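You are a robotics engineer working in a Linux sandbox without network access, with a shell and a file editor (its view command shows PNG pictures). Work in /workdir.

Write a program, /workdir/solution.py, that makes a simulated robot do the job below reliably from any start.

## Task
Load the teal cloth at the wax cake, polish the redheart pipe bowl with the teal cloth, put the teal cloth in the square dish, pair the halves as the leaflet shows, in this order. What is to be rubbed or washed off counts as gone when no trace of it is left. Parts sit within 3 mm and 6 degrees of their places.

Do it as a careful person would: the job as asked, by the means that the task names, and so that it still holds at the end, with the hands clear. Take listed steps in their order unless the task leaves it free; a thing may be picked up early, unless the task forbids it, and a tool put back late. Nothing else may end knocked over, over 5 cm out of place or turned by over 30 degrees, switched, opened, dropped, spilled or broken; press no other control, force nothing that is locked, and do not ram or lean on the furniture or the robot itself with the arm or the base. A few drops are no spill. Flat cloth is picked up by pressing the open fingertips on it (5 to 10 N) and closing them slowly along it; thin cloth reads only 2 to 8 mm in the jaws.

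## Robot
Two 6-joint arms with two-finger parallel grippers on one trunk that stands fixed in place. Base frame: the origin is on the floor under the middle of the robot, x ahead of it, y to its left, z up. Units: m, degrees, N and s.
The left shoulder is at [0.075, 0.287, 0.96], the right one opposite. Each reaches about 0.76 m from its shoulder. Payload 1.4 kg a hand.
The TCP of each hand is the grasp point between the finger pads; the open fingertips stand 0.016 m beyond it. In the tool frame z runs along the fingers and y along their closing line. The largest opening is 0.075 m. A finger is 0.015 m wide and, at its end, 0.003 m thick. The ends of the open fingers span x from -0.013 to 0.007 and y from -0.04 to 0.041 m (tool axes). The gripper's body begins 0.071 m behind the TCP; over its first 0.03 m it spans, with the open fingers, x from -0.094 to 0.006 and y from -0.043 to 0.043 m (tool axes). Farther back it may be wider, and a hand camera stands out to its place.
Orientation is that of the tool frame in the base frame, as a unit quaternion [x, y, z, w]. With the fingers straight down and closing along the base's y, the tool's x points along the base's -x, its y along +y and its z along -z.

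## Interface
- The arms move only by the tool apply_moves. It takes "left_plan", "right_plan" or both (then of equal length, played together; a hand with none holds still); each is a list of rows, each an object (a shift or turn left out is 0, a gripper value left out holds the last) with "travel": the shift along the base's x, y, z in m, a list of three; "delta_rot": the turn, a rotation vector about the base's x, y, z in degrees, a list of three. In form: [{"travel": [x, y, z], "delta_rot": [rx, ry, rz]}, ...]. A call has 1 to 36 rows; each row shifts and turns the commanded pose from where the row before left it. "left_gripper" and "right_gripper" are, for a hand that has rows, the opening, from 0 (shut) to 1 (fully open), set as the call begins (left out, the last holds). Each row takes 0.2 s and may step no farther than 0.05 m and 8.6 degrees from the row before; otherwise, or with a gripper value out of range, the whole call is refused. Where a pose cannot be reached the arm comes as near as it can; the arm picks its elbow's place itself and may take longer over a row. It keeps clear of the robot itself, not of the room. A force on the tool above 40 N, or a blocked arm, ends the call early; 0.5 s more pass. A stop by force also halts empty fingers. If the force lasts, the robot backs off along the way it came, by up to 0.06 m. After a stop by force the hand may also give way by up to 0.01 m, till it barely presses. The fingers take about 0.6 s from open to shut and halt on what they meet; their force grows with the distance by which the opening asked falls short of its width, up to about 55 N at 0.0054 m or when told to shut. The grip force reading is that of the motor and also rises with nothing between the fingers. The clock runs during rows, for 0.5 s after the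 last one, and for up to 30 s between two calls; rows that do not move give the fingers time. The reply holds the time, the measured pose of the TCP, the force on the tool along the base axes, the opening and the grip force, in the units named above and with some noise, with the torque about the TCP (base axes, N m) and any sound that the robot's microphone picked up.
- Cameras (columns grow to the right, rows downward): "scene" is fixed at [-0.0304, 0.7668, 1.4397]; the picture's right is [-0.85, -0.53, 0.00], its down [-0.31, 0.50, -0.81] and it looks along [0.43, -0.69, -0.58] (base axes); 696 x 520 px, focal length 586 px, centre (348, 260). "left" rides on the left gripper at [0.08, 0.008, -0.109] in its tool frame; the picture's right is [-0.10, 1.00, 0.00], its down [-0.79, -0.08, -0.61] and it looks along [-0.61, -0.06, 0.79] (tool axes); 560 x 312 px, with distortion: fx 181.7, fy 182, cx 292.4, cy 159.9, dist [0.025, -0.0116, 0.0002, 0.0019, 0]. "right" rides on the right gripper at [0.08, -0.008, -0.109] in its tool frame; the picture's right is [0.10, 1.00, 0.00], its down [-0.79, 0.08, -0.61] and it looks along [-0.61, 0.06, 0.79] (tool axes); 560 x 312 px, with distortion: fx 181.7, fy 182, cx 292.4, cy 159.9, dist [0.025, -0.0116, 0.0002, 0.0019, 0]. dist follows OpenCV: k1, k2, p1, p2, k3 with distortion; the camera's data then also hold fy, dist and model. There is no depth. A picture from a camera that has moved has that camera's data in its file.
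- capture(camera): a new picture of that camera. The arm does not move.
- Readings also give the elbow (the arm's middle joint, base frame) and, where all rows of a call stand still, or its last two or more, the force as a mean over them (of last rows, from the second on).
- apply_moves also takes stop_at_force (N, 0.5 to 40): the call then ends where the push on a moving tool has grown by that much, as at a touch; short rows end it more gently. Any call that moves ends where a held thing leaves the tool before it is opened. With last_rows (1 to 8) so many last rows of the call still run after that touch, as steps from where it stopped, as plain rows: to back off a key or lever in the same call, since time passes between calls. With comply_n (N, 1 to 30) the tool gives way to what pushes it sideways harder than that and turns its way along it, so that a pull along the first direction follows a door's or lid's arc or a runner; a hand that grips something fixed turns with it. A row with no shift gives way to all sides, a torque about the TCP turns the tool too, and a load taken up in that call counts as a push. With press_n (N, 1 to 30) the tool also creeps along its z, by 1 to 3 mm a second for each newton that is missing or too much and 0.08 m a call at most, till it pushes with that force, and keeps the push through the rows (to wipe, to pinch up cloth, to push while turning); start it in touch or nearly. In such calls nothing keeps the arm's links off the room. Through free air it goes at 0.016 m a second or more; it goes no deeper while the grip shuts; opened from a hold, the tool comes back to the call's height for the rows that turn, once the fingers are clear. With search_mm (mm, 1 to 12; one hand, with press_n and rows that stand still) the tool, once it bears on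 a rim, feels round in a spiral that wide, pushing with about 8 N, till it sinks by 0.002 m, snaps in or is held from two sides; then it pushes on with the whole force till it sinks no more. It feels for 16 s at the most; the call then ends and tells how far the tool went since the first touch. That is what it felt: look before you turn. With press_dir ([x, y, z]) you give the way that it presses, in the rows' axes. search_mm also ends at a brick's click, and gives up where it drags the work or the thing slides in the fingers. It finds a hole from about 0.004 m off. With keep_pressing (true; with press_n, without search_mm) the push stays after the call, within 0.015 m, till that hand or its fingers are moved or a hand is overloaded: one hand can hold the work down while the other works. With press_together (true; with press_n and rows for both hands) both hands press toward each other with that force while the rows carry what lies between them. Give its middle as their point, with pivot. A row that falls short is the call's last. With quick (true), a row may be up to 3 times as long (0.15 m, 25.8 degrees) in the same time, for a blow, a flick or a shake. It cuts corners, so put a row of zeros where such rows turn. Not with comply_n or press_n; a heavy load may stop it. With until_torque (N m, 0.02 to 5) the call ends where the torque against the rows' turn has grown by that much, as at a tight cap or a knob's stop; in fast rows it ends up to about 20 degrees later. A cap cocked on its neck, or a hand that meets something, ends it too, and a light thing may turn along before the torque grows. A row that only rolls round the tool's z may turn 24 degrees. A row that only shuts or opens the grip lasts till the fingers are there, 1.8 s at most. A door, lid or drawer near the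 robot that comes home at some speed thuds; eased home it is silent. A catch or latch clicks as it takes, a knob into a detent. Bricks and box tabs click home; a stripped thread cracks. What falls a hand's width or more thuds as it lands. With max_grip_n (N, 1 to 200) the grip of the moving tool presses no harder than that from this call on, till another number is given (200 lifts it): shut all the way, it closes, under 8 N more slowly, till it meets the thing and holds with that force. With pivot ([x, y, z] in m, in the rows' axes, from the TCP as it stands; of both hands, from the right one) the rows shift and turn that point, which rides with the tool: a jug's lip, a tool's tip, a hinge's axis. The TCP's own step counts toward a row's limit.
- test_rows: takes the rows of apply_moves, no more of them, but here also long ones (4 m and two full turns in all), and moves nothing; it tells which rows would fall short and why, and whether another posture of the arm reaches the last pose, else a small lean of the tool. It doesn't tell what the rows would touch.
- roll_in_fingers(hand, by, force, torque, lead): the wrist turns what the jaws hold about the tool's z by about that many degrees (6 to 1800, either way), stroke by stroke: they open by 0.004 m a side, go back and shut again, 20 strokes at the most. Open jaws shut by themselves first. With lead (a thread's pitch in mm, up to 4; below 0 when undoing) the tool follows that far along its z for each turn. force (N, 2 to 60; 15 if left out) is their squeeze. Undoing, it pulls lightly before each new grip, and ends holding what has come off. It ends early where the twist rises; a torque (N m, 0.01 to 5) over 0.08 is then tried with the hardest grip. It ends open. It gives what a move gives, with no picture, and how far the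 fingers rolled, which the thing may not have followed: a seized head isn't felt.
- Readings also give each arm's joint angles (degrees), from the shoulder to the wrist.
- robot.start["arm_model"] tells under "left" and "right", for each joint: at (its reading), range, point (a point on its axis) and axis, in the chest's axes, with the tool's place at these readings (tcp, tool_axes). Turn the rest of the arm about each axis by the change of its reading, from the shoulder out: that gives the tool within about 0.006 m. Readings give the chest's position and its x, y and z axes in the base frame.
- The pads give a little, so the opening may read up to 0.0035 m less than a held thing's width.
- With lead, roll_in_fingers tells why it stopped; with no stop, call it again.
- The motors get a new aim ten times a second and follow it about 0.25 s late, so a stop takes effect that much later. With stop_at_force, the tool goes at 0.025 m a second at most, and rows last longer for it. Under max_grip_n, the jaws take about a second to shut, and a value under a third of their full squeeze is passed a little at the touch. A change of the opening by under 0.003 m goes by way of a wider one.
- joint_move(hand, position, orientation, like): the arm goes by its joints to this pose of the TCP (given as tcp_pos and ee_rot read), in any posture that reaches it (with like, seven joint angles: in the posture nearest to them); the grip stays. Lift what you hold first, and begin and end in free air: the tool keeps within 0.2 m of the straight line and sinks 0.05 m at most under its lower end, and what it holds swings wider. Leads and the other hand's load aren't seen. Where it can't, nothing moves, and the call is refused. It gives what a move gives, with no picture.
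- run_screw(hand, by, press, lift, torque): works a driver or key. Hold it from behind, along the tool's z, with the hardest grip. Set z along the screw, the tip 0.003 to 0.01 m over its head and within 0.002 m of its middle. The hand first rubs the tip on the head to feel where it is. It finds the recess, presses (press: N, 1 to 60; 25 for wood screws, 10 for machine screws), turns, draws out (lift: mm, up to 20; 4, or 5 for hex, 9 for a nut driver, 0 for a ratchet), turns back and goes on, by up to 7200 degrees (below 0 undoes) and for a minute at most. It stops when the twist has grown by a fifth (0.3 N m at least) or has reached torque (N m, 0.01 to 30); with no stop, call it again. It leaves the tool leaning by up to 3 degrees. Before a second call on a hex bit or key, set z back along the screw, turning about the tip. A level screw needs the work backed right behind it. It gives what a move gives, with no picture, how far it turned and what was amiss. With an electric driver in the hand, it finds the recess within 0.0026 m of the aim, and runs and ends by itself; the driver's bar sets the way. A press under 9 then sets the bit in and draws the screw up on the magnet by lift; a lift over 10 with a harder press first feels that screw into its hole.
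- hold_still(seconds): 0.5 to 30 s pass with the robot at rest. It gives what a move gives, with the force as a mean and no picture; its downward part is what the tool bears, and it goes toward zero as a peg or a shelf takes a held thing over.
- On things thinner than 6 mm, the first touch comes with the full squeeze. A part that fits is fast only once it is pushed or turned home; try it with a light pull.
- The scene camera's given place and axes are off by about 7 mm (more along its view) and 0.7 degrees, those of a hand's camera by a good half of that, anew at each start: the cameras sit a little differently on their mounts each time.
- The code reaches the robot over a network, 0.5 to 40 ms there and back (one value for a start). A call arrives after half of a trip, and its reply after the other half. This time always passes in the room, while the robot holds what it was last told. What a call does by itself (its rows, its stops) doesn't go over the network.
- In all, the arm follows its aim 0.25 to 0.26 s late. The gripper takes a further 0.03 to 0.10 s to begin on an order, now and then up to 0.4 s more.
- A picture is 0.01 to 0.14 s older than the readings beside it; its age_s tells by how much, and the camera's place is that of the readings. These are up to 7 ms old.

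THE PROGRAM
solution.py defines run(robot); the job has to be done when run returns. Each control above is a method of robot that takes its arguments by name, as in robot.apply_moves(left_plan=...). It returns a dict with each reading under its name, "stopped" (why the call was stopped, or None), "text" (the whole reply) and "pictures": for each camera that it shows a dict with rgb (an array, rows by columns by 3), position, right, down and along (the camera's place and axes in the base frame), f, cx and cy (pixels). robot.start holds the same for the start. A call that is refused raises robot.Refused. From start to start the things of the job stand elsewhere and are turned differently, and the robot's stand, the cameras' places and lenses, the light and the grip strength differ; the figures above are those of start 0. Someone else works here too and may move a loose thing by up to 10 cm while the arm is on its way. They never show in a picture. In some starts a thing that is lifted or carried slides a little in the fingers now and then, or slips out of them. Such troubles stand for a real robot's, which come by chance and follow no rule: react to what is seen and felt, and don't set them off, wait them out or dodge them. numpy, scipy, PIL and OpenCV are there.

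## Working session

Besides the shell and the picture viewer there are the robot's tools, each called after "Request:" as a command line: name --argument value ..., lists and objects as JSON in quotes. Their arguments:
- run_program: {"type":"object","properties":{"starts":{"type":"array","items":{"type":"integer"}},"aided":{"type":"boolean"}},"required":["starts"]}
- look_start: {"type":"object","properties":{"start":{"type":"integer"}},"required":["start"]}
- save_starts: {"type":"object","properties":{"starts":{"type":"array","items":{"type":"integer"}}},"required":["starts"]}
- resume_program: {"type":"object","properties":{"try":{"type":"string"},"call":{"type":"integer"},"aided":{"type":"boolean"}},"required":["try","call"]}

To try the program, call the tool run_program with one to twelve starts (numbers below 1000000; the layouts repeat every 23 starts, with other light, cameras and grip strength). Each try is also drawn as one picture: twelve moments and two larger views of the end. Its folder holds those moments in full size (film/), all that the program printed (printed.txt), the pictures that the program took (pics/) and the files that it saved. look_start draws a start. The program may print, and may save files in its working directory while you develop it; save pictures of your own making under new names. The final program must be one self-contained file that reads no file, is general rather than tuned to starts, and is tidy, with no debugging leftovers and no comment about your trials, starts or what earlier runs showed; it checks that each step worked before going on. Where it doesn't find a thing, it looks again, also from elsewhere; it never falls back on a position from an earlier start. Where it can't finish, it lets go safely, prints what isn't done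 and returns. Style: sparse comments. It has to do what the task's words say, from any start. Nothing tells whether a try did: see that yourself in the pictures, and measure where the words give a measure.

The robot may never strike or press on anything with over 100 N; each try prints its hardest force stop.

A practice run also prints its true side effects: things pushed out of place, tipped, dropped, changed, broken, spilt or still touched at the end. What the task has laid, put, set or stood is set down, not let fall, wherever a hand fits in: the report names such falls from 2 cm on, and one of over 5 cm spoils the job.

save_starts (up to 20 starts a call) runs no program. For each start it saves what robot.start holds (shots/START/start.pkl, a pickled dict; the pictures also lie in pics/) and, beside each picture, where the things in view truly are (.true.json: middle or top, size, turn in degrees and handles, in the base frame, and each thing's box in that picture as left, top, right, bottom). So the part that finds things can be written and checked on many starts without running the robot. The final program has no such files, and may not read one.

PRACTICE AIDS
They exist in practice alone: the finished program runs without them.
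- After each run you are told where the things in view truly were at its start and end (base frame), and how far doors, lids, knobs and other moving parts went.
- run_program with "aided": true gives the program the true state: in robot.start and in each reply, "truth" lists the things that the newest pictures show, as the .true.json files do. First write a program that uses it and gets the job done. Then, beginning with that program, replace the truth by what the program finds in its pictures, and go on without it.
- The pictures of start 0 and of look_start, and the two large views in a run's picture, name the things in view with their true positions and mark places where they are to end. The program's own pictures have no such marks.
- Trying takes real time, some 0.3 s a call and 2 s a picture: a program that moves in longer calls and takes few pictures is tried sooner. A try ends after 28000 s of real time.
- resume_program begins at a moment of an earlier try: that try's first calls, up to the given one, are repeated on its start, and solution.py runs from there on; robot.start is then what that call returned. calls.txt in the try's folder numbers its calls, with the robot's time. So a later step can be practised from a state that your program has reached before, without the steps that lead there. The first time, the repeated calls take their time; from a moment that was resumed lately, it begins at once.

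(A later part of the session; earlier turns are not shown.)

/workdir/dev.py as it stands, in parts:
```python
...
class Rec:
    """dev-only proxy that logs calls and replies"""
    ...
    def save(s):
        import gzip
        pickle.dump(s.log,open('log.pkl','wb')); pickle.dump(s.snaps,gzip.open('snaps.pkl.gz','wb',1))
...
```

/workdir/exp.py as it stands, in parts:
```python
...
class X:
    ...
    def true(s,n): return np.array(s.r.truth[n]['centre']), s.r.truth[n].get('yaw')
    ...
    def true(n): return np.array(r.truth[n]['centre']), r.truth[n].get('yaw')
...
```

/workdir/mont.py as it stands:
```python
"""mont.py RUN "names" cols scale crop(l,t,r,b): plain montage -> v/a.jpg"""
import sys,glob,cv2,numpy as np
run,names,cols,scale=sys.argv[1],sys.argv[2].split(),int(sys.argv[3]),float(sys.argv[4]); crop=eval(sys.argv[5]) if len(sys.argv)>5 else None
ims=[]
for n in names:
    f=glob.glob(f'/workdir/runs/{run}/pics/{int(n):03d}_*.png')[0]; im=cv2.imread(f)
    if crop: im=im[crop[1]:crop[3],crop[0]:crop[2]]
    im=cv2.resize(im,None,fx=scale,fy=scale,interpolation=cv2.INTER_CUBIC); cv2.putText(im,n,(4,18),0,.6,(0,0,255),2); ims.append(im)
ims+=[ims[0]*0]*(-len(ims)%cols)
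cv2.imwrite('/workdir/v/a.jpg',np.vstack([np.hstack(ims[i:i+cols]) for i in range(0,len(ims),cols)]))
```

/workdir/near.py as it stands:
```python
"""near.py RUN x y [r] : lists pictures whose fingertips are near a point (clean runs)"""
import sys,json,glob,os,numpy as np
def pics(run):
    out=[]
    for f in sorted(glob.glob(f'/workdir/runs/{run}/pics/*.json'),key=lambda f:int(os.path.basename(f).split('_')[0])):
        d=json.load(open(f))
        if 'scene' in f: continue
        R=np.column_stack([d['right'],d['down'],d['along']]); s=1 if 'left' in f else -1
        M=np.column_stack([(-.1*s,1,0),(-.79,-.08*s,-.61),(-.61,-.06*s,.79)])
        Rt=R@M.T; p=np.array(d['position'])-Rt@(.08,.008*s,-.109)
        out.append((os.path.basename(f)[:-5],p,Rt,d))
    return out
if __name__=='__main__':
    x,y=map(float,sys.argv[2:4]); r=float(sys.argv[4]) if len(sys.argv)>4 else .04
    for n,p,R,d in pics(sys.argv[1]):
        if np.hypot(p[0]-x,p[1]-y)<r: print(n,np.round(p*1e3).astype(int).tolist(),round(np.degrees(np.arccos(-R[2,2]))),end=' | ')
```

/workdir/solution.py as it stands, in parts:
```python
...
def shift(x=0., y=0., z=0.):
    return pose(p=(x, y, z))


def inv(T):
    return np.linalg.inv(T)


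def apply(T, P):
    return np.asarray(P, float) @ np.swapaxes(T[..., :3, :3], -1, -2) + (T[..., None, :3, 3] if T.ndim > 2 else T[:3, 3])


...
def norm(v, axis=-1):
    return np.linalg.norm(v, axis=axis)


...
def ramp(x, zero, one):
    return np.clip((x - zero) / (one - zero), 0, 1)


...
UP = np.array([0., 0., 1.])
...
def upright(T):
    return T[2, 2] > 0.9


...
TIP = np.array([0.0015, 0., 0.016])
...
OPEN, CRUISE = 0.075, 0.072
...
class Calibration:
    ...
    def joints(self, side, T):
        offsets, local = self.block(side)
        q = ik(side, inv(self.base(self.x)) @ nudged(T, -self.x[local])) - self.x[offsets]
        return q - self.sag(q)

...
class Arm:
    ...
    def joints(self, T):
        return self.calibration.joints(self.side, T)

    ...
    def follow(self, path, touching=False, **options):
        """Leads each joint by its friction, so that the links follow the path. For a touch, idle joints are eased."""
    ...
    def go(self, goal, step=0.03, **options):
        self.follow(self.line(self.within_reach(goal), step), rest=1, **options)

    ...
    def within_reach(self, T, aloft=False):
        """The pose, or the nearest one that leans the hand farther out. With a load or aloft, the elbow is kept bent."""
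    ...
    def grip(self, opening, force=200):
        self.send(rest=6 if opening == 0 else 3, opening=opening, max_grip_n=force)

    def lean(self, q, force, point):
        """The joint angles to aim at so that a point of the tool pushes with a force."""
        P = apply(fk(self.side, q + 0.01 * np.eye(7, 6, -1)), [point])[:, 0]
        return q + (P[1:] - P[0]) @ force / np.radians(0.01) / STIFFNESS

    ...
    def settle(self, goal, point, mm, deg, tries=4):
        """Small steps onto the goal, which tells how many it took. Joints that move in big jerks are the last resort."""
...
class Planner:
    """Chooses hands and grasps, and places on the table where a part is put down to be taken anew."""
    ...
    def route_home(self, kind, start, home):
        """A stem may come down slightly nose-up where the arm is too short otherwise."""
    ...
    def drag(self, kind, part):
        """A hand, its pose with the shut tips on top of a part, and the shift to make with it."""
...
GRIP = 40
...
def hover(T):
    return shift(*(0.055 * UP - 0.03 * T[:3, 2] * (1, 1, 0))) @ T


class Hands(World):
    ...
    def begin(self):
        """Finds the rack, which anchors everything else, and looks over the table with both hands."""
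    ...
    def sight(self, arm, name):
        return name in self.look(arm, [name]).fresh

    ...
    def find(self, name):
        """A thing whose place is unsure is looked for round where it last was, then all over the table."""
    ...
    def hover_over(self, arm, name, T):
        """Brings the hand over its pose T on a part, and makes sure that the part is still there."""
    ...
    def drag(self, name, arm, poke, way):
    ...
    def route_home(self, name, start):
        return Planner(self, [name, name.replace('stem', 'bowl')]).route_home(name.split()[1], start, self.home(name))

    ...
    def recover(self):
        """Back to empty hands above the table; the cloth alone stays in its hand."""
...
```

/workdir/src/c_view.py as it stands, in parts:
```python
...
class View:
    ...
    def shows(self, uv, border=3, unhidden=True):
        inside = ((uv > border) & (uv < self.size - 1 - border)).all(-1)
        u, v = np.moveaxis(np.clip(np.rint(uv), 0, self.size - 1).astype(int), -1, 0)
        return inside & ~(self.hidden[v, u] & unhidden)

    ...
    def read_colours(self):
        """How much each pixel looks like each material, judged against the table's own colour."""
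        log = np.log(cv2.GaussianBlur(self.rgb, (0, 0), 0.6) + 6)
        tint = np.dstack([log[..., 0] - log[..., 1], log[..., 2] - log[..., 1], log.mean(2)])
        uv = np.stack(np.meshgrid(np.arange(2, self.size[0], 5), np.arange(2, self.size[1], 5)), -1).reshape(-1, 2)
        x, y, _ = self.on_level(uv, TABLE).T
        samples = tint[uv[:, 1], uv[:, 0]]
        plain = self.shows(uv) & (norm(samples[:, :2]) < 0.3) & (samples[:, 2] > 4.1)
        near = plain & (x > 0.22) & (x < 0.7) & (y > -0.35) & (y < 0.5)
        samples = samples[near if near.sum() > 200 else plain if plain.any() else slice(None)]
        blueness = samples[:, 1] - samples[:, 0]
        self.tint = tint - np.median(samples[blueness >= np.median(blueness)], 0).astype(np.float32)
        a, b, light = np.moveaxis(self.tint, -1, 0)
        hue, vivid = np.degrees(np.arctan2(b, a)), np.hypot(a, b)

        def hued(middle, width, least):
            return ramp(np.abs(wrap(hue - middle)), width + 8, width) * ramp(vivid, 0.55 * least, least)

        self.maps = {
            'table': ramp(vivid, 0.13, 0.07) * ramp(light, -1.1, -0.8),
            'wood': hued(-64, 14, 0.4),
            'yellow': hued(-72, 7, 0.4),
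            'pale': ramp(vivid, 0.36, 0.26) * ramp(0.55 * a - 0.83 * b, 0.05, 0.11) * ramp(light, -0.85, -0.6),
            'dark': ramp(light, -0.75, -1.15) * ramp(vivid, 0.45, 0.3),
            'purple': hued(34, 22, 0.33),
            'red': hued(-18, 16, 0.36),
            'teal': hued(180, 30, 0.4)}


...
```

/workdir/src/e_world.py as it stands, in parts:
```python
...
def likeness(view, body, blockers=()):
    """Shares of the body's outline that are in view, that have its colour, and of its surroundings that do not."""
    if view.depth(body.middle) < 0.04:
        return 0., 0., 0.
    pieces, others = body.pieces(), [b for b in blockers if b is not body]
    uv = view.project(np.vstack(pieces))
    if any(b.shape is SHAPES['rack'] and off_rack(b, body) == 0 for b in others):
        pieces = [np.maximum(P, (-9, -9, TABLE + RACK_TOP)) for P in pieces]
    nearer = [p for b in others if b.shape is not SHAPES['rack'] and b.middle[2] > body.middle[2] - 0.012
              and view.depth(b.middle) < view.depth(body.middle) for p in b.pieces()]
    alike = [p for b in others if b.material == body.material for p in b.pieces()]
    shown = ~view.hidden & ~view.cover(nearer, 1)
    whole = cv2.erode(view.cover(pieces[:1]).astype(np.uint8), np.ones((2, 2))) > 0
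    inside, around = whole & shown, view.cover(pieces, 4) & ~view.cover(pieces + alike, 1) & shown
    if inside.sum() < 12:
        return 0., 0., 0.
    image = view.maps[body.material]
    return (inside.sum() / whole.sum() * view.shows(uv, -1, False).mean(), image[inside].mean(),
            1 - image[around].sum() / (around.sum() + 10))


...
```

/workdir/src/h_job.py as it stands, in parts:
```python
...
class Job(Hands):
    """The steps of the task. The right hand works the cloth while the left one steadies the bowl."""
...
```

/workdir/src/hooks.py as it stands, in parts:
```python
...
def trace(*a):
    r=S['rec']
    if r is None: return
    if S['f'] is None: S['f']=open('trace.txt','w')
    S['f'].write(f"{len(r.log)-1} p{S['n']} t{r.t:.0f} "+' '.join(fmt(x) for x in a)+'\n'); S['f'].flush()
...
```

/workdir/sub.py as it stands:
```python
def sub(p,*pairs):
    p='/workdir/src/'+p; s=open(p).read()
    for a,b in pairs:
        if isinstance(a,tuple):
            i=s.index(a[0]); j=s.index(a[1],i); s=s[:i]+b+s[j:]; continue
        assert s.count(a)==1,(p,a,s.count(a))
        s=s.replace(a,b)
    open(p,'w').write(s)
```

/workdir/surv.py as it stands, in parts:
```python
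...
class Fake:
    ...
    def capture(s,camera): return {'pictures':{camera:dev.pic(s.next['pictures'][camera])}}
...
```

View /workdir/v/a.jpg

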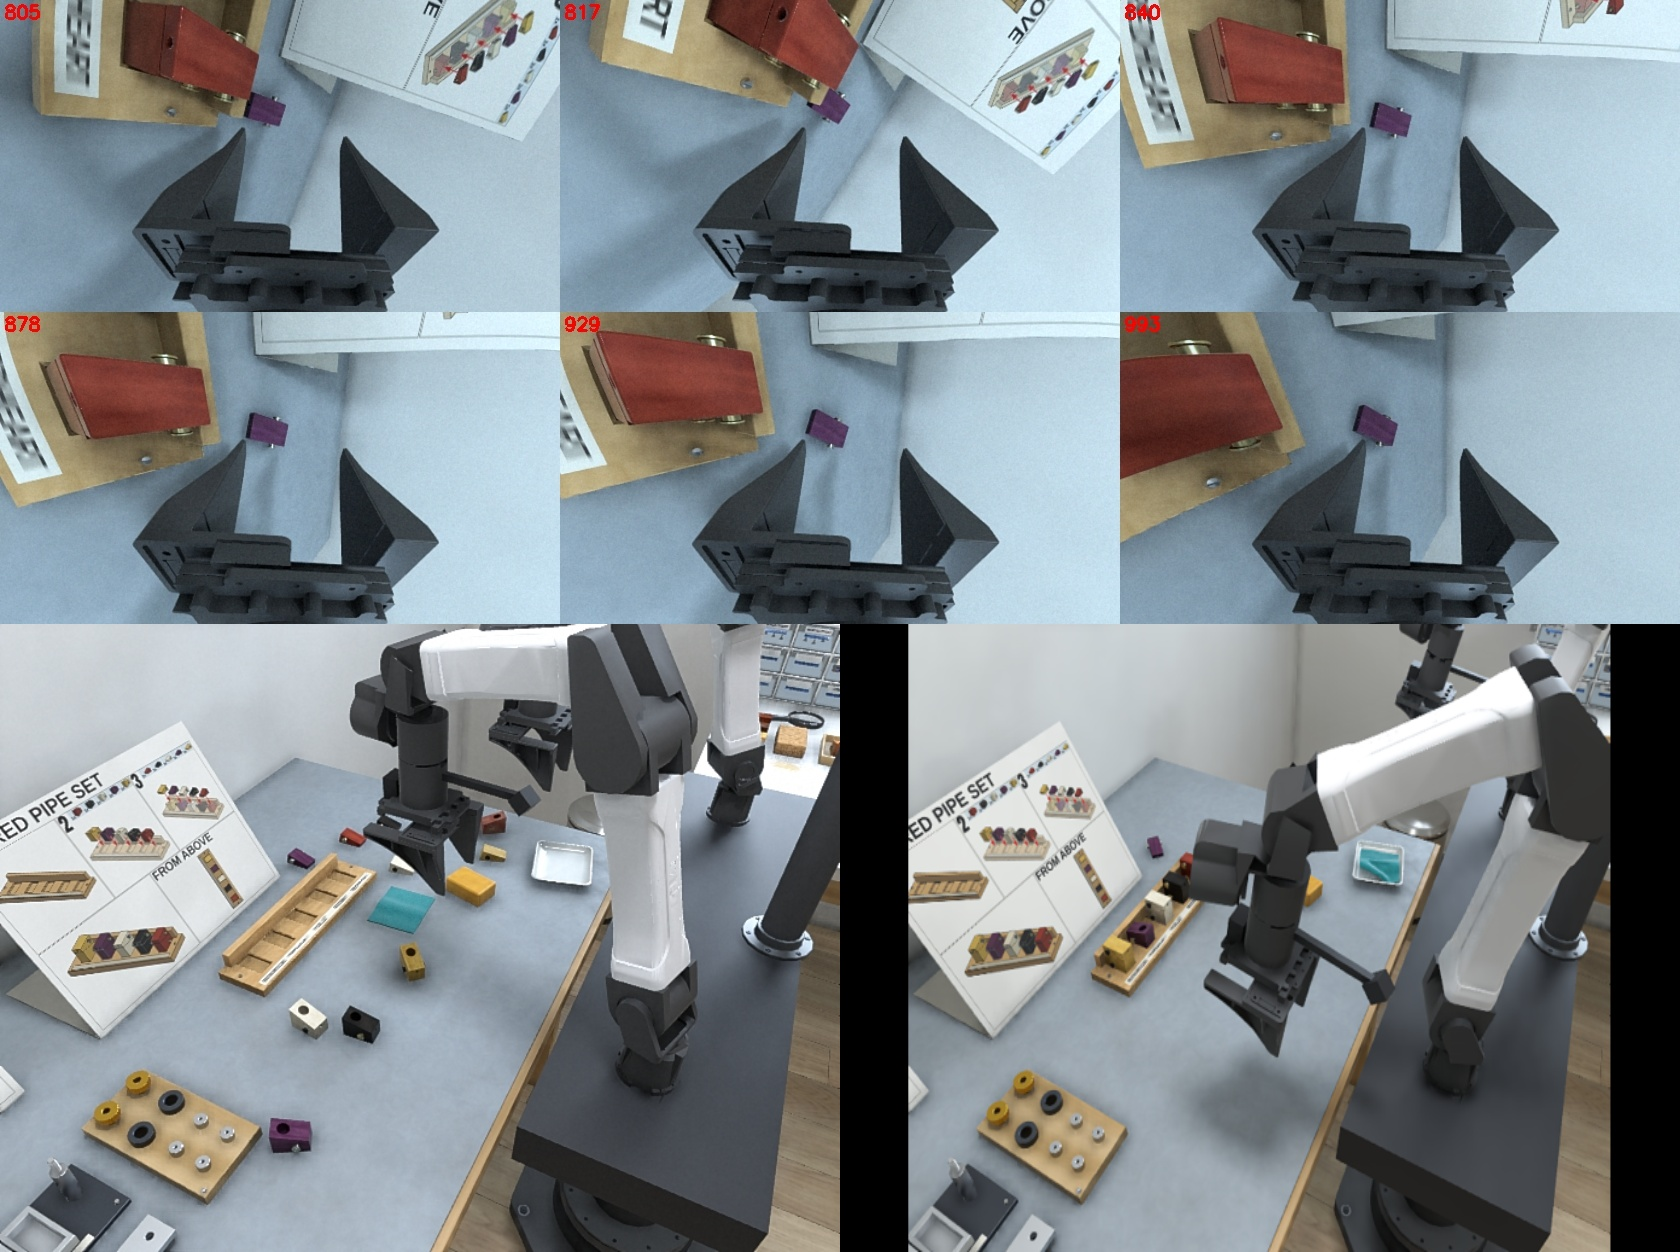

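```bash
cd /workdir && python near.py 034_start81 0.72 0.02 0.07 | cut -c1-700; echo; ./tr.sh 034_start81 170 | sed -n '/DRAG purple/,$p' | head -24; sed -n '/def within_reach/,/^    def [a-z]*(/p;/def settle/,/^    def [a-z]*(/p;/def lean/,/^    def [a-z]*(/p' src/d_arms.py; grep -n "BENT\|^TIP\|def joint_room" -A1 src/a_kin.py src/b_shapes.py src/d_arms.py | head -30
```

```text
598_right [687, 12, 813] 56 | 601_right [714, 13, 783] 56 | 604_right [708, 18, 766] 56 | 611_right [683, 4, 814] 56 | 613_right [708, 14, 780] 57 | 615_right [706, 15, 766] 57 | 622_right [681, -1, 816] 56 | 624_right [709, 1, 780] 57 | 627_right [706, 6, 767] 57 | 635_right [676, 2, 814] 56 | 637_right [703, 6, 782] 57 | 639_right [702, 6, 768] 57 | 727_right [677, -16, 790] 54 | 732_right [673, -14, 781] 55 | 

543 p204 t896 DRAG purpleheart stem False right [-30.6 -73.9 0.0] [-17.5 -0.0 13.6] [24, 87, 33, 3, -5, -92] 
552 p207 t920 dragged [6.6 0.1 9.9 0.9 -1.5 -0.6] [10.9 5.6 -4.3]
555 p208 t925 DRAG purpleheart stem False right [-30.6 -73.9 0.0] [-17.5 0.0 13.6] [22, 85, 39, 0, 1, -87] 
563 p211 t941 dragged [5.9 0.5 9.1 0.8 -1.3 -0.4] [11.0 5.2 -4.9]
566 p212 t946 DRAG purpleheart stem False right [-56.6 -56.6 0.0] [-14.0 -0.0 14.5] [23, 82, 45, -4, -5, -91] 
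575 p215 t964 dragged [6.7 2.0 10.7 1.2 -1.8 -0.5] [9.2 6.4 -4.2]
578 p216 t968 DRAG purpleheart stem False right [-30.6 -73.9 0.0] [-14.0 -0.0 14.5] [23, 80, 49, -6, -4, -91] 
586 p219 t986 dragged [6.8 0.6 10.0 1.0 -1.7 -0.8] [10.6 6.3 -4.4]
589 p220 t990 seeking purpleheart stem [706.1 -64.6 747.1]
592 p221 t996 seeking purpleheart stem [706.1 -64.6 747.1]
594 p222 t1000 seeking purpleheart stem [796.1 -64.6 747.1]
596 p223 t1004 seeking purpleheart stem [706.1 25.4 747.1]
599 p224 t1014 seeking purpleheart stem [616.1 -64.6 747.1]
602 p225 t1022 seeking purpleheart stem [706.1 -154.6 747.1]
604 p226 t1026 seeking purpleheart stem [250.0 -200.0 740.0]
606 p227 t1031 seeking purpleheart stem [360.0 -200.0 740.0]
609 p228 t1035 seeking purpleheart stem [520.0 -200.0 740.0]
612 p229 t1040 seeking purpleheart stem [700.0 -200.0 740.0]
615 p230 t1044 seeking purpleheart stem [250.0 -400.0 740.0]
617 p231 t1050 seeking purpleheart stem [360.0 -400.0 740.0]
620 p232 t1054 seeking purpleheart stem [520.0 -400.0 740.0]
623 p233 t1059 seeking purpleheart stem [700.0 -400.0 740.0]
626 p234 t1063 seeking purpleheart stem [250.0 0.0 740.0]
626 p234 t1063 seeking purpleheart stem [360.0 0.0 740.0]
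    def within_reach(self, T, aloft=False):
        """The pose, or the nearest one that leans the hand farther out. With a load or aloft, the elbow is kept bent."""
        point = self.held.T[:3, 3] if self.held else TIP
        outward = rz(np.degrees(np.arctan2(T[1, 3] - 0.3 * self.side, T[0, 3] - 0.06)))[:, 1]
        axis = T[:3, 1] * np.sign(T[:3, 1] @ outward) if abs(T[:3, 1] @ outward) > 0.5 else outward
        leans = np.arange(0, 20, 0.25)
        leaned = nudged(T @ shift(*point), np.outer(leans, np.r_[0, 0, 0, -axis])) @ shift(*-point)
        q = self.joints(leaned)
        worth = np.minimum(q[:, 2], BENT if aloft or self.held else 0) - 4.5 * np.maximum(leans - 5, 0)
        return leaned[np.where(joint_room(q) >= 0, worth, -np.inf).argmax()]

    def rise(self, height, step=0.02):
    def lean(self, q, force, point):
        """The joint angles to aim at so that a point of the tool pushes with a force."""
        P = apply(fk(self.side, q + 0.01 * np.eye(7, 6, -1)), [point])[:, 0]
        return q + (P[1:] - P[0]) @ force / np.radians(0.01) / STIFFNESS

    def miss(self, goal, point, q=None):
    def settle(self, goal, point, mm, deg, tries=4):
        """Small steps onto the goal, which tells how many it took. Joints that move in big jerks are the last resort."""
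        goal, within = self.within_reach(goal), np.sqrt(np.diag(spread(mm, deg)))
        for step in range(tries):
            if np.abs(self.miss(goal, point) / within).max() < 1:
                return step
            for free in ([4, 5], [1, 4, 5], [0, 4, 5], [0, 1, 4, 5], [0, 1, 3, 4, 5], [0, 1, 2, 3, 4, 5]):
                q = self.correction(goal, point, within, free)
                if np.abs(self.miss(goal, point, q) / within).max() < 0.8:
                    break
            self.follow(q, rest=1)
        return tries
src/a_kin.py:155:def joint_room(q):
src/a_kin.py-156-    """Degrees left to the nearest joint limit; negative where out of reach."""
--
src/b_shapes.py:145:TIP = np.array([0.0015, 0., 0.016])
src/b_shapes.py-146-
--
src/d_arms.py:9:BENT = 44
src/d_arms.py-10-
--
src/d_arms.py:188:        elif self.q[2] > BENT and np.abs(np.clip(self.q, *(command - self.lag(self.q)[::-1])) - self.q).max() > 1.8:
src/d_arms.py-189-            self.astray = True
--
src/d_arms.py:223:        worth = np.minimum(q[:, 2], BENT if aloft or self.held else 0) - 4.5 * np.maximum(leans - 5, 0)
src/d_arms.py-224-        return leaned[np.where(joint_room(q) >= 0, worth, -np.inf).argmax()]
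--
src/d_arms.py:248:        path = np.where(((joint_room(raised) > -2) & (raised[:, 2] > BENT - 1))[:, None], raised, swung)
src/d_arms.py-249-        if above[2, 3] > goal[2, 3] + 0.002:
```

```bash
cd /workdir && python mont.py 037_start104 "810 821 833 859" 4 4 "(235,85,345,175)" && cp v/a.jpg v/b.jpg && python mont.py 034_start81 "604 615 627 639" 4 4 "(235,85,345,175)" && python - <<'EOF'
import cv2,numpy as np
cv2.imwrite('/workdir/v/a.jpg',np.vstack([cv2.imread('/workdir/v/b.jpg'),cv2.imread('/workdir/v/a.jpg')]))
EOF
sed -n 138,176p src/b_shapes.py; sed -n 150,157p src/a_kin.py; grep -n "LIMIT" src/a_kin.py | head -3; cat x_drag.py
```

```text
    return T[2, 2] > 0.9


FACING = np.array([(0, 0, -1), (0, 0, 1), (0, 1, 0), (0, -1, 0), (1, 0, 0), (-1, 0, 0)])
RESTS = {'bowl': [lying(SHAPES['bowl'], down) for down in FACING], 'stem': [lying(SHAPES['stem'], down) for down in FACING[:5]]}
FINGER_NEAR = np.array([(0.006, 0.00265, 0.0147), (0.006, 0.0049, 0.), (0.006, 0.0084, -0.015), (0.006, 0.0218, -0.046)])
FINGER_FAR = np.array([(-0.003, 0, 0.016), (-0.0155, 0, 0.005), (-0.0298, 0.0008, -0.012), (-0.046, 0.002, -0.03)])
TIP = np.array([0.0015, 0., 0.016])


def hand_outline(gap, side):
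    """The open gripper's outline in its own camera: the ends of each edge and the way out of it."""
    ahead = (0.6, 0, 0.8)
    edges = [(a, b, (0, 1, 0)) for a, b in zip(FINGER_NEAR, FINGER_NEAR[1:])]
    edges += [(a, b, (0, -1, 0)) for a, b in zip(FINGER_FAR, FINGER_FAR[1:])]
    edges += [((0.006, 0, 0.0147), (0.006, 0.0018, 0.0147), ahead)]
    edges = np.array(edges) + np.array([1, 1, 0])[:, None] * (0, gap / 2, 0)
    across = [((0.006, gap / 2 - 0.019, -0.0632), (0.006, gap / 2 - 0.033, -0.0632), ahead),
              ((0.006, -0.002, -0.0734), (0.006, -0.012, -0.0734), ahead)]
    return np.concatenate([edges, edges * (1, -1, 1), np.array(across) * (1, side, 1)])


def hand_pieces(gap):
    """Corners of convex pieces that together cover the gripper."""
    root = [(x, y, z) for x, z in ((0.007, -0.056), (0.007, -0.076), (-0.09, -0.076)) for y in (0.002, 0.0265)]
    pad = FINGER_NEAR * (1, 0, 1)
    finger = [np.vstack([FINGER_NEAR[:3], pad[:3], FINGER_FAR[:3]]), np.vstack([FINGER_NEAR[2:], pad[2:], FINGER_FAR[2:], root])]
    pieces = [(piece + (0, gap / 2, 0)) * (1, s, 1) for piece in finger for s in (1, -1)]
    return pieces + [np.array([(x, y, z) for x in (-0.094, 0.007) for y in (-0.056, 0.056) for z in (-0.0625, -0.1, -0.14)])]


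def hand_balls(gap, side):
    """Balls (x, y, z, radius) that stand for the hand in clearance checks; the camera comes last."""
    finger = np.array([(5, 14, 1.5), (-4, 14, 1.5), (4, 4, 2.3), (-12, 4, 2.3), (2, -12, 4), (-12, -12, 4), (-25, -12, 4),
                       (-2, -32, 8), (-21, -32, 8), (-40, -32, 8), (-6, -55, 13), (-30, -55, 13), (-55, -55, 13), (-80, -62, 13)]) / 1000
    balls = [(x, s * (gap / 2 + r), z, r) for x, z, r in finger for s in (1, -1)]
    balls += [(x, y, -0.092, 0.025) for x in (-0.018, -0.07) for y in (-0.028, 0.028)]
    balls += [(-0.044, 0, -0.14, 0.04), (0.015, 0, -0.125, 0.012), (0.048, 0, -0.117, 0.012), (0.08, side * 0.008, -0.109, 0.017)]
    return np.array(balls)
    lean = np.degrees(np.arctan2(out, up) - np.arctan2(FORE * np.sin(bend), UPPER + FORE * np.cos(bend)))
    elbow = np.degrees(bend) + FORE_BEND
    return np.stack([azimuth, lean, elbow, np.degrees(pitch) + 180 - lean - elbow, yaw, roll], -1)


def joint_room(q):
    """Degrees left to the nearest joint limit; negative where out of reach."""
    return np.nan_to_num(np.minimum(q - Q_LOW, Q_HIGH - q).min(-1), nan=-99.)
import sys; sys.path[:0]=['/workdir','/workdir/src']
import dev, hooks
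from h_job import *
def run(robot):
    r=dev.Rec(robot)
    try:
        j=Job(r); j.begin(); arm=j.right
        lay=hooks.which(robot)
        name='redheart stem' if lay==3 else 'ebony stem'
        if lay==3: P=((57,-20,10),(60,-30,10),(60,-30,35),(57,-90,14),(62,-75,16),(57,-75,14),(62,-90,14))
        else: P=((57,20,10),(60,30,10),(56,35,13),(57,90,14),(62,75,16),(57,60,14),(57,-50,14))
        V=[(t,ro,v,d,x0) for t,ro,v in P for d,x0 in ((0,-.012),(225,-.014))]
        for tilt,roll,veer,d,x0 in V:
          try:
            part=j.find(name); push=3
            pt=apply(part.T,(x0,0,.0155+x0*.274))
            poke=inv(part.T)@tips_at(aim(yaw_of(part.T)+veer,tilt)@rz(roll),pt+.002*UP); C=TIP
            if joint_room(arm.joints(shift(z=-.003)@part.T@poke))<0: trace('X out of reach',tilt,roll,x0); continue
            way=(.036 if d else .012)*(part.T[:3,:3]@rz(d)[:,0])
            planned=j.hover_over(arm,name,poke); Ct=lambda: r.truth[name.replace(' ',' pipe ')]; c0=np.array(Ct()['centre'])
            for height in (0.008,):
                arm.go(shift(z=height) @ j.things[name].T @ poke, 0.01, opening=0, max_grip_n=GRIP)
                j.sight(arm, name)
                T = j.things[name].T @ poke
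                arm.settle(shift(z=height) @ T, TIP, (2, 2, 3), 4)
            T, pull = arm.within_reach(shift(z=-.002)@T), push/2 * way / norm(way)
            path = [arm.lean(arm.joints(arm.within_reach(shift(z=z) @ T)), -p*push/3 * UP, TIP) for z, p in ((0.005, 0), (0.002, 0), (0, 1), (0, 2), (0, 3))]
            arm.follow(path,touching=True,rest=1); o=[]; R=part.T[:3,:3]
            for a,b in ((0,0),(0,.25),(.25,.5),(.5,1)) if d else ((0,0),(0,1)):
                if b: arm.follow([arm.lean(arm.joints(shift(*s * way) @ T), pull - push * UP, TIP) for s in np.linspace(a, b, 4)[1:]], touching=True)
                if b: r.capture(camera=arm.name)
                m=(apply(arm.T,C)-part.T[:3,3])@R*1e3; cc=(np.array(Ct()['centre'])-c0)@R*1e3
                o.append(f"{m[0]:.0f},{m[1]:.0f},{m[2]:.0f} p {cc[0]:.0f},{cc[1]:.0f} /{Ct().get('tilt')} |")
            arm.go(hover(arm.T), 0.012); arm.grip(OPEN); j.things[name].trust=.3; j.sight(arm, name)
            trace('X',tilt,roll,veer,d,*o,(np.array(Ct()['centre'])-c0)@R*1e3,Ct().get('yaw'))
          except Trouble as e:
            trace('X TROUBLE',e); j.recover()
    finally: r.save()
```

View /workdir/v/a.jpg

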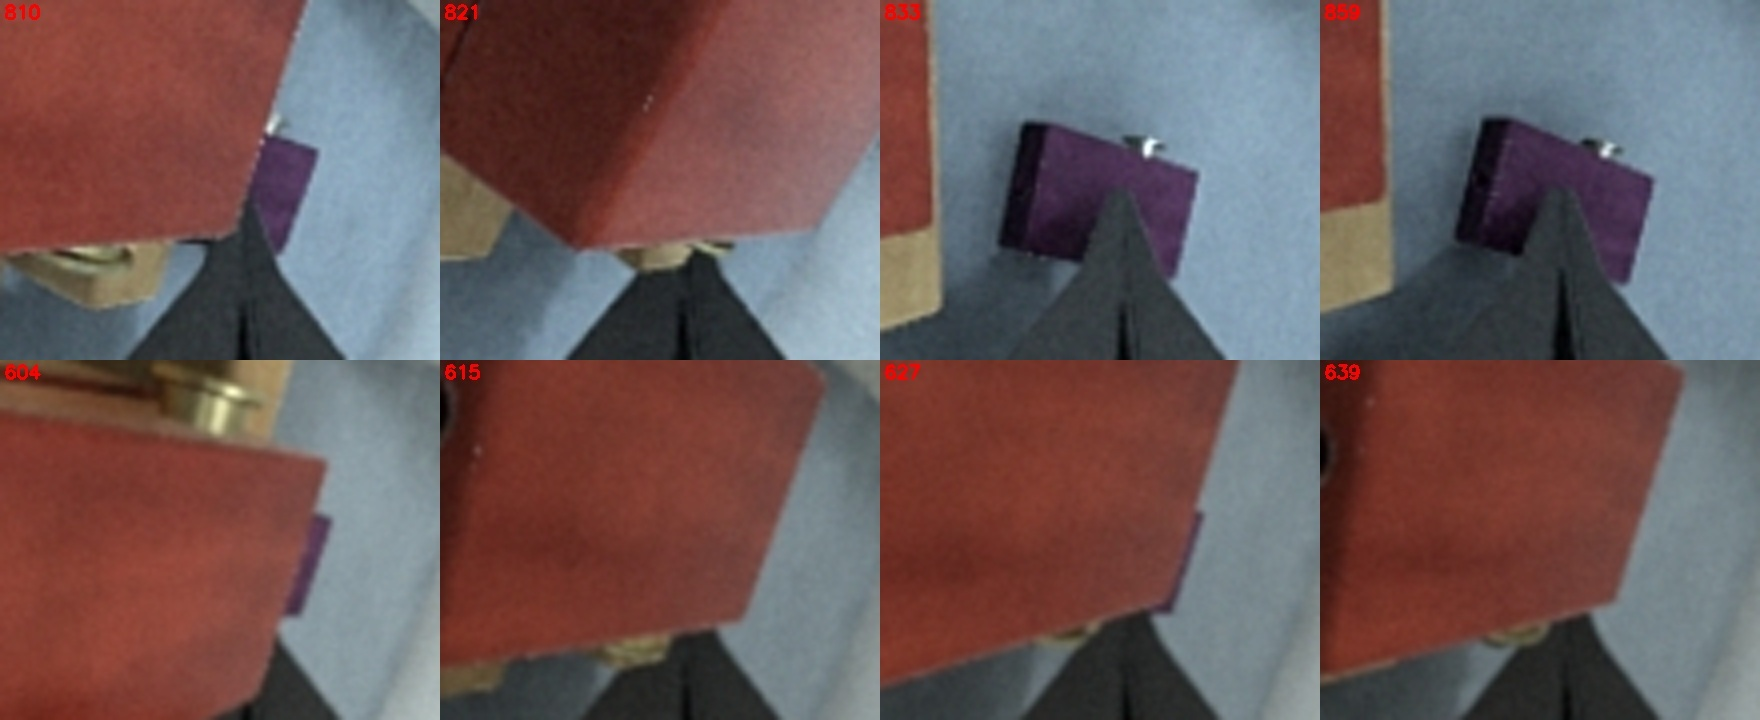

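```bash
cd /workdir && python - <<'EOF'
from sub import sub
sub('c_view.py',("""            'dark': ramp(""","""            'shaded': ramp(vivid, 0.44, 0.36) * ramp(0.55 * a - 0.83 * b, 0.15, 0.22) * ramp(light, -0.6, -0.85) * ramp(light, -1.7, -1.4),
            'dark': ramp("""))
sub('e_world.py',("""    return (inside.sum() / whole.sum() * view.shows(uv, -1, False).mean(), image[inside].mean(),
            1 - image[around].sum() / (around.sum() + 10))
""","""    fill = image[inside].mean()
    if body.material == 'pale':
        # Pale wood turns a dull brown in the shade, which counts only beside a lit face.
        fill += min(view.maps['shaded'][inside].mean(), 3 * fill)
    return inside.sum() / whole.sum() * view.shows(uv, -1, False).mean(), fill, 1 - image[around].sum() / (around.sum() + 10)
"""))
EOF
python t12.py | cut -c1-110
cat > x_far2.py <<'EOF'
import sys; sys.path[:0]=['/workdir','/workdir/src']
import dev, hooks
from h_job import *
def run(robot):
    r=dev.Rec(robot)
    try:
        j=Job(r); j.begin(); arm=j.right; name='purpleheart stem'
        Ct=lambda: r.truth[name.replace(' ',' pipe ')]
        for k in range(9):
          try:
            part=j.find(name)
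            if not upright(part.T) or j.route_home(name,part.T).cost<45: trace('X end',true(name)); break
            pl=Planner(j,[name]); trace('X pull?',bool(pl.pull('stem',part)))
            arm,poke,way=pl.drag('stem',part); x0=apply(poke,TIP)[0]
            v=k%3
            if v:
                for d in np.arange(.02,-.001,-.002):
                    p2=shift(d,0,d*.274)@poke
                    if x0+d<.004 and arm.joints(shift(z=-.003)@part.T@p2)[2]>33: poke=p2; break
                way=part.T[:3,:3]@((-.035,0,0) if v==1 else (-.008,-.035,0))
            planned=j.hover_over(arm,name,poke); c0=np.array(Ct()['centre']); R=part.T[:3,:3]; P0=None
            for height in (0.02,0.007):
                arm.go(shift(z=height) @ j.things[name].T @ poke, 0.01, opening=0, max_grip_n=GRIP)
                seen=j.sight(arm, name)
                T = j.things[name].T @ poke
                arm.settle(shift(z=height) @ T, TIP, (2, 2, 3), 4)
            P0=j.things[name].T; o=[]
            def note():
                r.capture(camera=arm.name)
                m=apply(inv(P0)@arm.T,TIP)*1e3; cc=(np.array(Ct()['centre'])-c0)@R*1e3
                o.append(f"{m[0]:.0f},{m[1]:.0f},{m[2]:.0f} p {cc[0]:.0f},{cc[1]:.0f},{cc[2]:.0f} |")
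            note(); tilt=np.degrees(np.arccos(-arm.T[2,2])); el=arm.q[2]
            T, pull = arm.within_reach(shift(z=-0.003) @ T), 1.5 * way / norm(way)
            arm.follow([arm.lean(arm.joints(arm.within_reach(shift(z=z) @ T)), -push * UP, TIP) for z, push in ((0.005, 0), (0.002, 0), (0, 1), (0, 2), (0, 3))],touching=True,rest=1); note()
            u=way/norm(way)
            for a,b in ((0,.008),(.008,.018),(.018,.035)):
                arm.follow([arm.lean(arm.joints(shift(*s * u) @ T), pull - 3 * UP, TIP) for s in np.linspace(a, b, 4)[1:]], touching=True); note()
            arm.go(hover(arm.T), 0.012); arm.grip(OPEN); j.things[name].trust=.3; j.last_seen[name]=j.things[name].middle; j.sight(arm, name)
            trace('X',v,f'aim {apply(poke,TIP)[0]*1e3:.0f} tilt {tilt:.0f} el {el:.0f} seen {seen:d} way {np.degrees(np.arctan2(*(way@R)[1::-1])):.0f}',*o,(np.array(Ct()['centre'])-c0)@R*1e3,Ct().get('yaw'),Ct().get('tilt'))
          except Trouble as e:
            trace('X TROUBLE',e); j.recover()
    finally: r.save()
EOF
cp x_far2.py solution.py
```

```text
311 [558. 376. 744.] -78 sup 0.65 shown 1.00 fill 0.78 apart 0.97 merit 0.62 0.62 vant 1.00 [[0.09, -0.29, -1.
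594 [559. 371. 742.] -77 sup 0.69 shown 1.00 fill 0.79 apart 0.99 merit 0.67 0.67 vant 1.00 [[0.09, -0.29, -1.
607 [558. 368. 739.] -77 sup 0.73 shown 1.00 fill 0.87 apart 0.99 merit 0.73 0.73 vant 1.00 [[0.09, -0.27, -1.
609 [556. 371. 741.] -80 sup 0.64 shown 1.00 fill 0.81 apart 1.00 merit 0.64 0.64 vant 1.00 [[0.1, -0.28, -1.2
616 [559. 372. 746.] -79 sup 0.67 shown 1.00 fill 0.86 apart 0.98 merit 0.67 0.67 vant 1.00 [[0.09, -0.28, -1.
640 [559. 369. 742.] -79 sup 0.58 shown 1.00 fill 0.77 apart 1.00 merit 0.55 0.55 vant 1.00 [[0.12, -0.31, -1.
```

Request:
run_program --starts '[104,81,58,35]' --aided true

```text
start 104: the program ran to its end; ended at 313 s after 222 calls; force stops 0; side effects: none; picture: runs/038_start104/film.png
truly, at the start (base frame, m): teal cloth middle [0.505, 0.052, 0.742], its own corners [[0.458, 0.099, 0.742], [0.467, 0.0, 0.742], [0.551, 0.005, 0.742], [0.542, 0.105, 0.742]], 100% lying open; wax cake middle [0.42, -0.044, 0.755], turned 75.0 degrees; redheart pipe bowl middle [0.464, -0.251, 0.757], turned 37.0 degrees; square dish top [0.3, -0.188, 0.744], turned 104.0 degrees; boxwood pipe bowl middle [0.421, 0.173, 0.757], turned 136.0 degrees; boxwood pipe stem middle [0.427, -0.163, 0.745], turned 19.0 degrees; purpleheart pipe bowl middle [0.412, 0.502, 0.757], turned -149.0 degrees; purpleheart pipe stem middle [0.737, 0.016, 0.745], turned -2.0 degrees; holly pipe bowl middle [0.496, 0.341, 0.757], turned 173.0 degrees; holly pipe stem middle [0.559, -0.05, 0.745], turned 11.0 degrees; ebony pipe bowl middle [0.426, 0.316, 0.757], turned -175.0 degrees; ebony pipe stem middle [0.651, -0.163, 0.745], turned 3.0 degrees; redheart pipe stem middle [0.689, -0.088, 0.745], turned 1.0 degrees; square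 dish middle [0.3, -0.188, 0.748], turned 104.0 degrees; small drill bush middle [0.475, 0.539, 0.758], turned -90.0 degrees; small drill bush middle [0.515, 0.539, 0.758], turned -90.0 degrees
truly, at the end (base frame, m): teal cloth middle [0.505, 0.052, 0.742], its own corners [[0.458, 0.099, 0.742], [0.467, 0.0, 0.742], [0.551, 0.005, 0.742], [0.542, 0.105, 0.742]], 100% lying open; wax cake middle [0.42, -0.044, 0.755], turned 75.0 degrees; redheart pipe bowl middle [0.464, -0.251, 0.757], turned 37.0 degrees; square dish top [0.3, -0.188, 0.744], turned 104.0 degrees; boxwood pipe bowl middle [0.421, 0.173, 0.757], turned 136.0 degrees; boxwood pipe stem middle [0.427, -0.163, 0.745], turned 19.0 degrees; purpleheart pipe bowl middle [0.412, 0.502, 0.757], turned -149.0 degrees; purpleheart pipe stem middle [0.727, -0.01, 0.745], turned -12.0 degrees; holly pipe bowl middle [0.496, 0.341, 0.757], turned 173.0 degrees; holly pipe stem middle [0.559, -0.05, 0.745], turned 11.0 degrees; ebony pipe bowl middle [0.426, 0.316, 0.757], turned -175.0 degrees; ebony pipe stem middle [0.651, -0.163, 0.745], turned 3.0 degrees; redheart pipe stem middle [0.689, -0.088, 0.745], turned 1.0 degrees; small drill bush middle [0.475, 0.539, 0.758], turned -90.0 degrees; small drill bush middle [0.475, 0.581, 0.758], turned -90.0 degrees; small drill bush middle [0.515, 0.539, 0.758], turned -90.0 degrees

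start 81: the program ran to its end; ended at 326 s after 211 calls; force stops 0; side effects: none; picture: runs/038_start81/film.png
truly, at the start (base frame, m): teal cloth middle [0.505, 0.052, 0.742], its own corners [[0.458, 0.099, 0.742], [0.467, 0.0, 0.742], [0.551, 0.005, 0.742], [0.542, 0.105, 0.742]], 100% lying open; wax cake middle [0.42, -0.044, 0.755], turned 75.0 degrees; redheart pipe bowl middle [0.464, -0.251, 0.757], turned 37.0 degrees; square dish top [0.3, -0.188, 0.744], turned 104.0 degrees; boxwood pipe bowl middle [0.421, 0.173, 0.757], turned 136.0 degrees; boxwood pipe stem middle [0.427, -0.163, 0.745], turned 19.0 degrees; purpleheart pipe bowl middle [0.412, 0.502, 0.757], turned -149.0 degrees; purpleheart pipe stem middle [0.737, 0.016, 0.745], turned -2.0 degrees; holly pipe bowl middle [0.496, 0.341, 0.757], turned 173.0 degrees; holly pipe stem middle [0.559, -0.05, 0.745], turned 11.0 degrees; ebony pipe bowl middle [0.426, 0.316, 0.757], turned -175.0 degrees; ebony pipe stem middle [0.651, -0.163, 0.745], turned 3.0 degrees; redheart pipe stem middle [0.689, -0.088, 0.745], turned 1.0 degrees; square dish middle [0.3, -0.188, 0.748], turned 104.0 degrees
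truly, at the end (base frame, m): teal cloth middle [0.505, 0.052, 0.742], its own corners [[0.458, 0.099, 0.742], [0.467, 0.0, 0.742], [0.551, 0.005, 0.742], [0.542, 0.105, 0.742]], 100% lying open; wax cake middle [0.42, -0.044, 0.755], turned 75.0 degrees; redheart pipe bowl middle [0.464, -0.251, 0.757], turned 37.0 degrees; square dish top [0.3, -0.188, 0.744], turned 104.0 degrees; boxwood pipe bowl middle [0.421, 0.173, 0.757], turned 136.0 degrees; boxwood pipe stem middle [0.427, -0.163, 0.745], turned 19.0 degrees; purpleheart pipe bowl middle [0.412, 0.502, 0.757], turned -149.0 degrees; purpleheart pipe stem middle [0.705, -0.051, 0.745], turned -7.0 degrees; holly pipe bowl middle [0.496, 0.341, 0.757], turned 173.0 degrees; holly pipe stem middle [0.559, -0.05, 0.745], turned 11.0 degrees; ebony pipe bowl middle [0.426, 0.316, 0.757], turned -175.0 degrees; ebony pipe stem middle [0.651, -0.163, 0.745], turned 3.0 degrees; redheart pipe stem middle [0.686, -0.09, 0.745], turned 2.0 degrees; small drill bush middle [0.475, 0.539, 0.758], turned -90.0 degrees; small drill bush middle [0.475, 0.581, 0.758], turned -90.0 degrees; small drill bush middle [0.515, 0.539, 0.758], turned -90.0 degrees

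start 58: the program ran to its end; ended at 250 s after 153 calls; force stops 0; side effects: none; picture: runs/038_start58/film.png
truly, at the start (base frame, m): teal cloth middle [0.505, 0.052, 0.742], its own corners [[0.458, 0.099, 0.742], [0.467, 0.0, 0.742], [0.551, 0.005, 0.742], [0.542, 0.105, 0.742]], 100% lying open; wax cake middle [0.42, -0.044, 0.755], turned 75.0 degrees; redheart pipe bowl middle [0.464, -0.251, 0.757], turned 37.0 degrees; square dish top [0.3, -0.188, 0.744], turned 104.0 degrees; boxwood pipe bowl middle [0.421, 0.173, 0.757], turned 136.0 degrees; boxwood pipe stem middle [0.427, -0.163, 0.745], turned 19.0 degrees; purpleheart pipe bowl middle [0.412, 0.502, 0.757], turned -149.0 degrees; purpleheart pipe stem middle [0.737, 0.016, 0.745], turned -2.0 degrees; holly pipe bowl middle [0.496, 0.341, 0.757], turned 173.0 degrees; holly pipe stem middle [0.559, -0.05, 0.745], turned 11.0 degrees; ebony pipe bowl middle [0.426, 0.316, 0.757], turned -175.0 degrees; ebony pipe stem middle [0.651, -0.163, 0.745], turned 3.0 degrees; redheart pipe stem middle [0.689, -0.088, 0.745], turned 1.0 degrees; square dish middle [0.3, -0.188, 0.748], turned 104.0 degrees
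truly, at the end (base frame, m): teal cloth middle [0.505, 0.052, 0.742], its own corners [[0.458, 0.099, 0.742], [0.467, 0.0, 0.742], [0.551, 0.005, 0.742], [0.542, 0.105, 0.742]], 100% lying open; wax cake middle [0.42, -0.044, 0.755], turned 75.0 degrees; redheart pipe bowl middle [0.464, -0.251, 0.757], turned 37.0 degrees; square dish top [0.3, -0.188, 0.744], turned 104.0 degrees; boxwood pipe bowl middle [0.421, 0.173, 0.757], turned 136.0 degrees; boxwood pipe stem middle [0.427, -0.163, 0.745], turned 19.0 degrees; purpleheart pipe bowl middle [0.412, 0.502, 0.757], turned -149.0 degrees; purpleheart pipe stem middle [0.725, -0.021, 0.756], turned -16.0 degrees; holly pipe bowl middle [0.496, 0.341, 0.757], turned 173.0 degrees; holly pipe stem middle [0.559, -0.05, 0.745], turned 11.0 degrees; ebony pipe bowl middle [0.426, 0.316, 0.757], turned -175.0 degrees; ebony pipe stem middle [0.651, -0.163, 0.745], turned 3.0 degrees; redheart pipe stem middle [0.689, -0.088, 0.745], turned 1.0 degrees; small drill bush middle [0.475, 0.539, 0.758], turned -90.0 degrees; small drill bush middle [0.475, 0.581, 0.758], turned -90.0 degrees; small drill bush middle [0.515, 0.539, 0.758], turned -90.0 degrees

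start 35: the program ran to its end; ended at 268 s after 218 calls; force stops 0; side effects: none; picture: runs/038_start35/film.png
truly, at the start (base frame, m): teal cloth middle [0.505, 0.052, 0.742], its own corners [[0.458, 0.099, 0.742], [0.467, 0.0, 0.742], [0.551, 0.005, 0.742], [0.542, 0.105, 0.742]], 100% lying open; wax cake middle [0.42, -0.044, 0.755], turned 75.0 degrees; redheart pipe bowl middle [0.464, -0.251, 0.757], turned 37.0 degrees; square dish top [0.3, -0.188, 0.744], turned 104.0 degrees; boxwood pipe bowl middle [0.421, 0.173, 0.757], turned 136.0 degrees; boxwood pipe stem middle [0.427, -0.163, 0.745], turned 19.0 degrees; purpleheart pipe bowl middle [0.412, 0.502, 0.757], turned -149.0 degrees; purpleheart pipe stem middle [0.737, 0.016, 0.745], turned -2.0 degrees; holly pipe bowl middle [0.496, 0.341, 0.757], turned 173.0 degrees; holly pipe stem middle [0.559, -0.05, 0.745], turned 11.0 degrees; ebony pipe bowl middle [0.426, 0.316, 0.757], turned -175.0 degrees; ebony pipe stem middle [0.651, -0.163, 0.745], turned 3.0 degrees; redheart pipe stem middle [0.689, -0.088, 0.745], turned 1.0 degrees; square dish middle [0.3, -0.188, 0.748], turned 104.0 degrees
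truly, at the end (base frame, m): teal cloth middle [0.505, 0.052, 0.742], its own corners [[0.458, 0.099, 0.742], [0.467, 0.0, 0.742], [0.551, 0.005, 0.742], [0.542, 0.105, 0.742]], 100% lying open; wax cake middle [0.42, -0.044, 0.755], turned 75.0 degrees; redheart pipe bowl middle [0.464, -0.251, 0.757], turned 37.0 degrees; square dish top [0.3, -0.188, 0.744], turned 104.0 degrees; boxwood pipe bowl middle [0.421, 0.173, 0.757], turned 136.0 degrees; boxwood pipe stem middle [0.427, -0.163, 0.745], turned 19.0 degrees; purpleheart pipe bowl middle [0.412, 0.502, 0.757], turned -149.0 degrees; purpleheart pipe stem middle [0.735, -0.011, 0.745], turned 14.0 degrees; holly pipe bowl middle [0.496, 0.341, 0.757], turned 173.0 degrees; holly pipe stem middle [0.559, -0.05, 0.745], turned 11.0 degrees; ebony pipe bowl middle [0.426, 0.316, 0.757], turned -175.0 degrees; ebony pipe stem middle [0.651, -0.163, 0.745], turned 3.0 degrees; redheart pipe stem middle [0.689, -0.088, 0.745], turned 1.0 degrees; small drill bush middle [0.475, 0.539, 0.758], turned -90.0 degrees; small drill bush middle [0.475, 0.581, 0.758], turned -90.0 degrees; small drill bush middle [0.515, 0.539, 0.758], turned -90.0 degrees
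```

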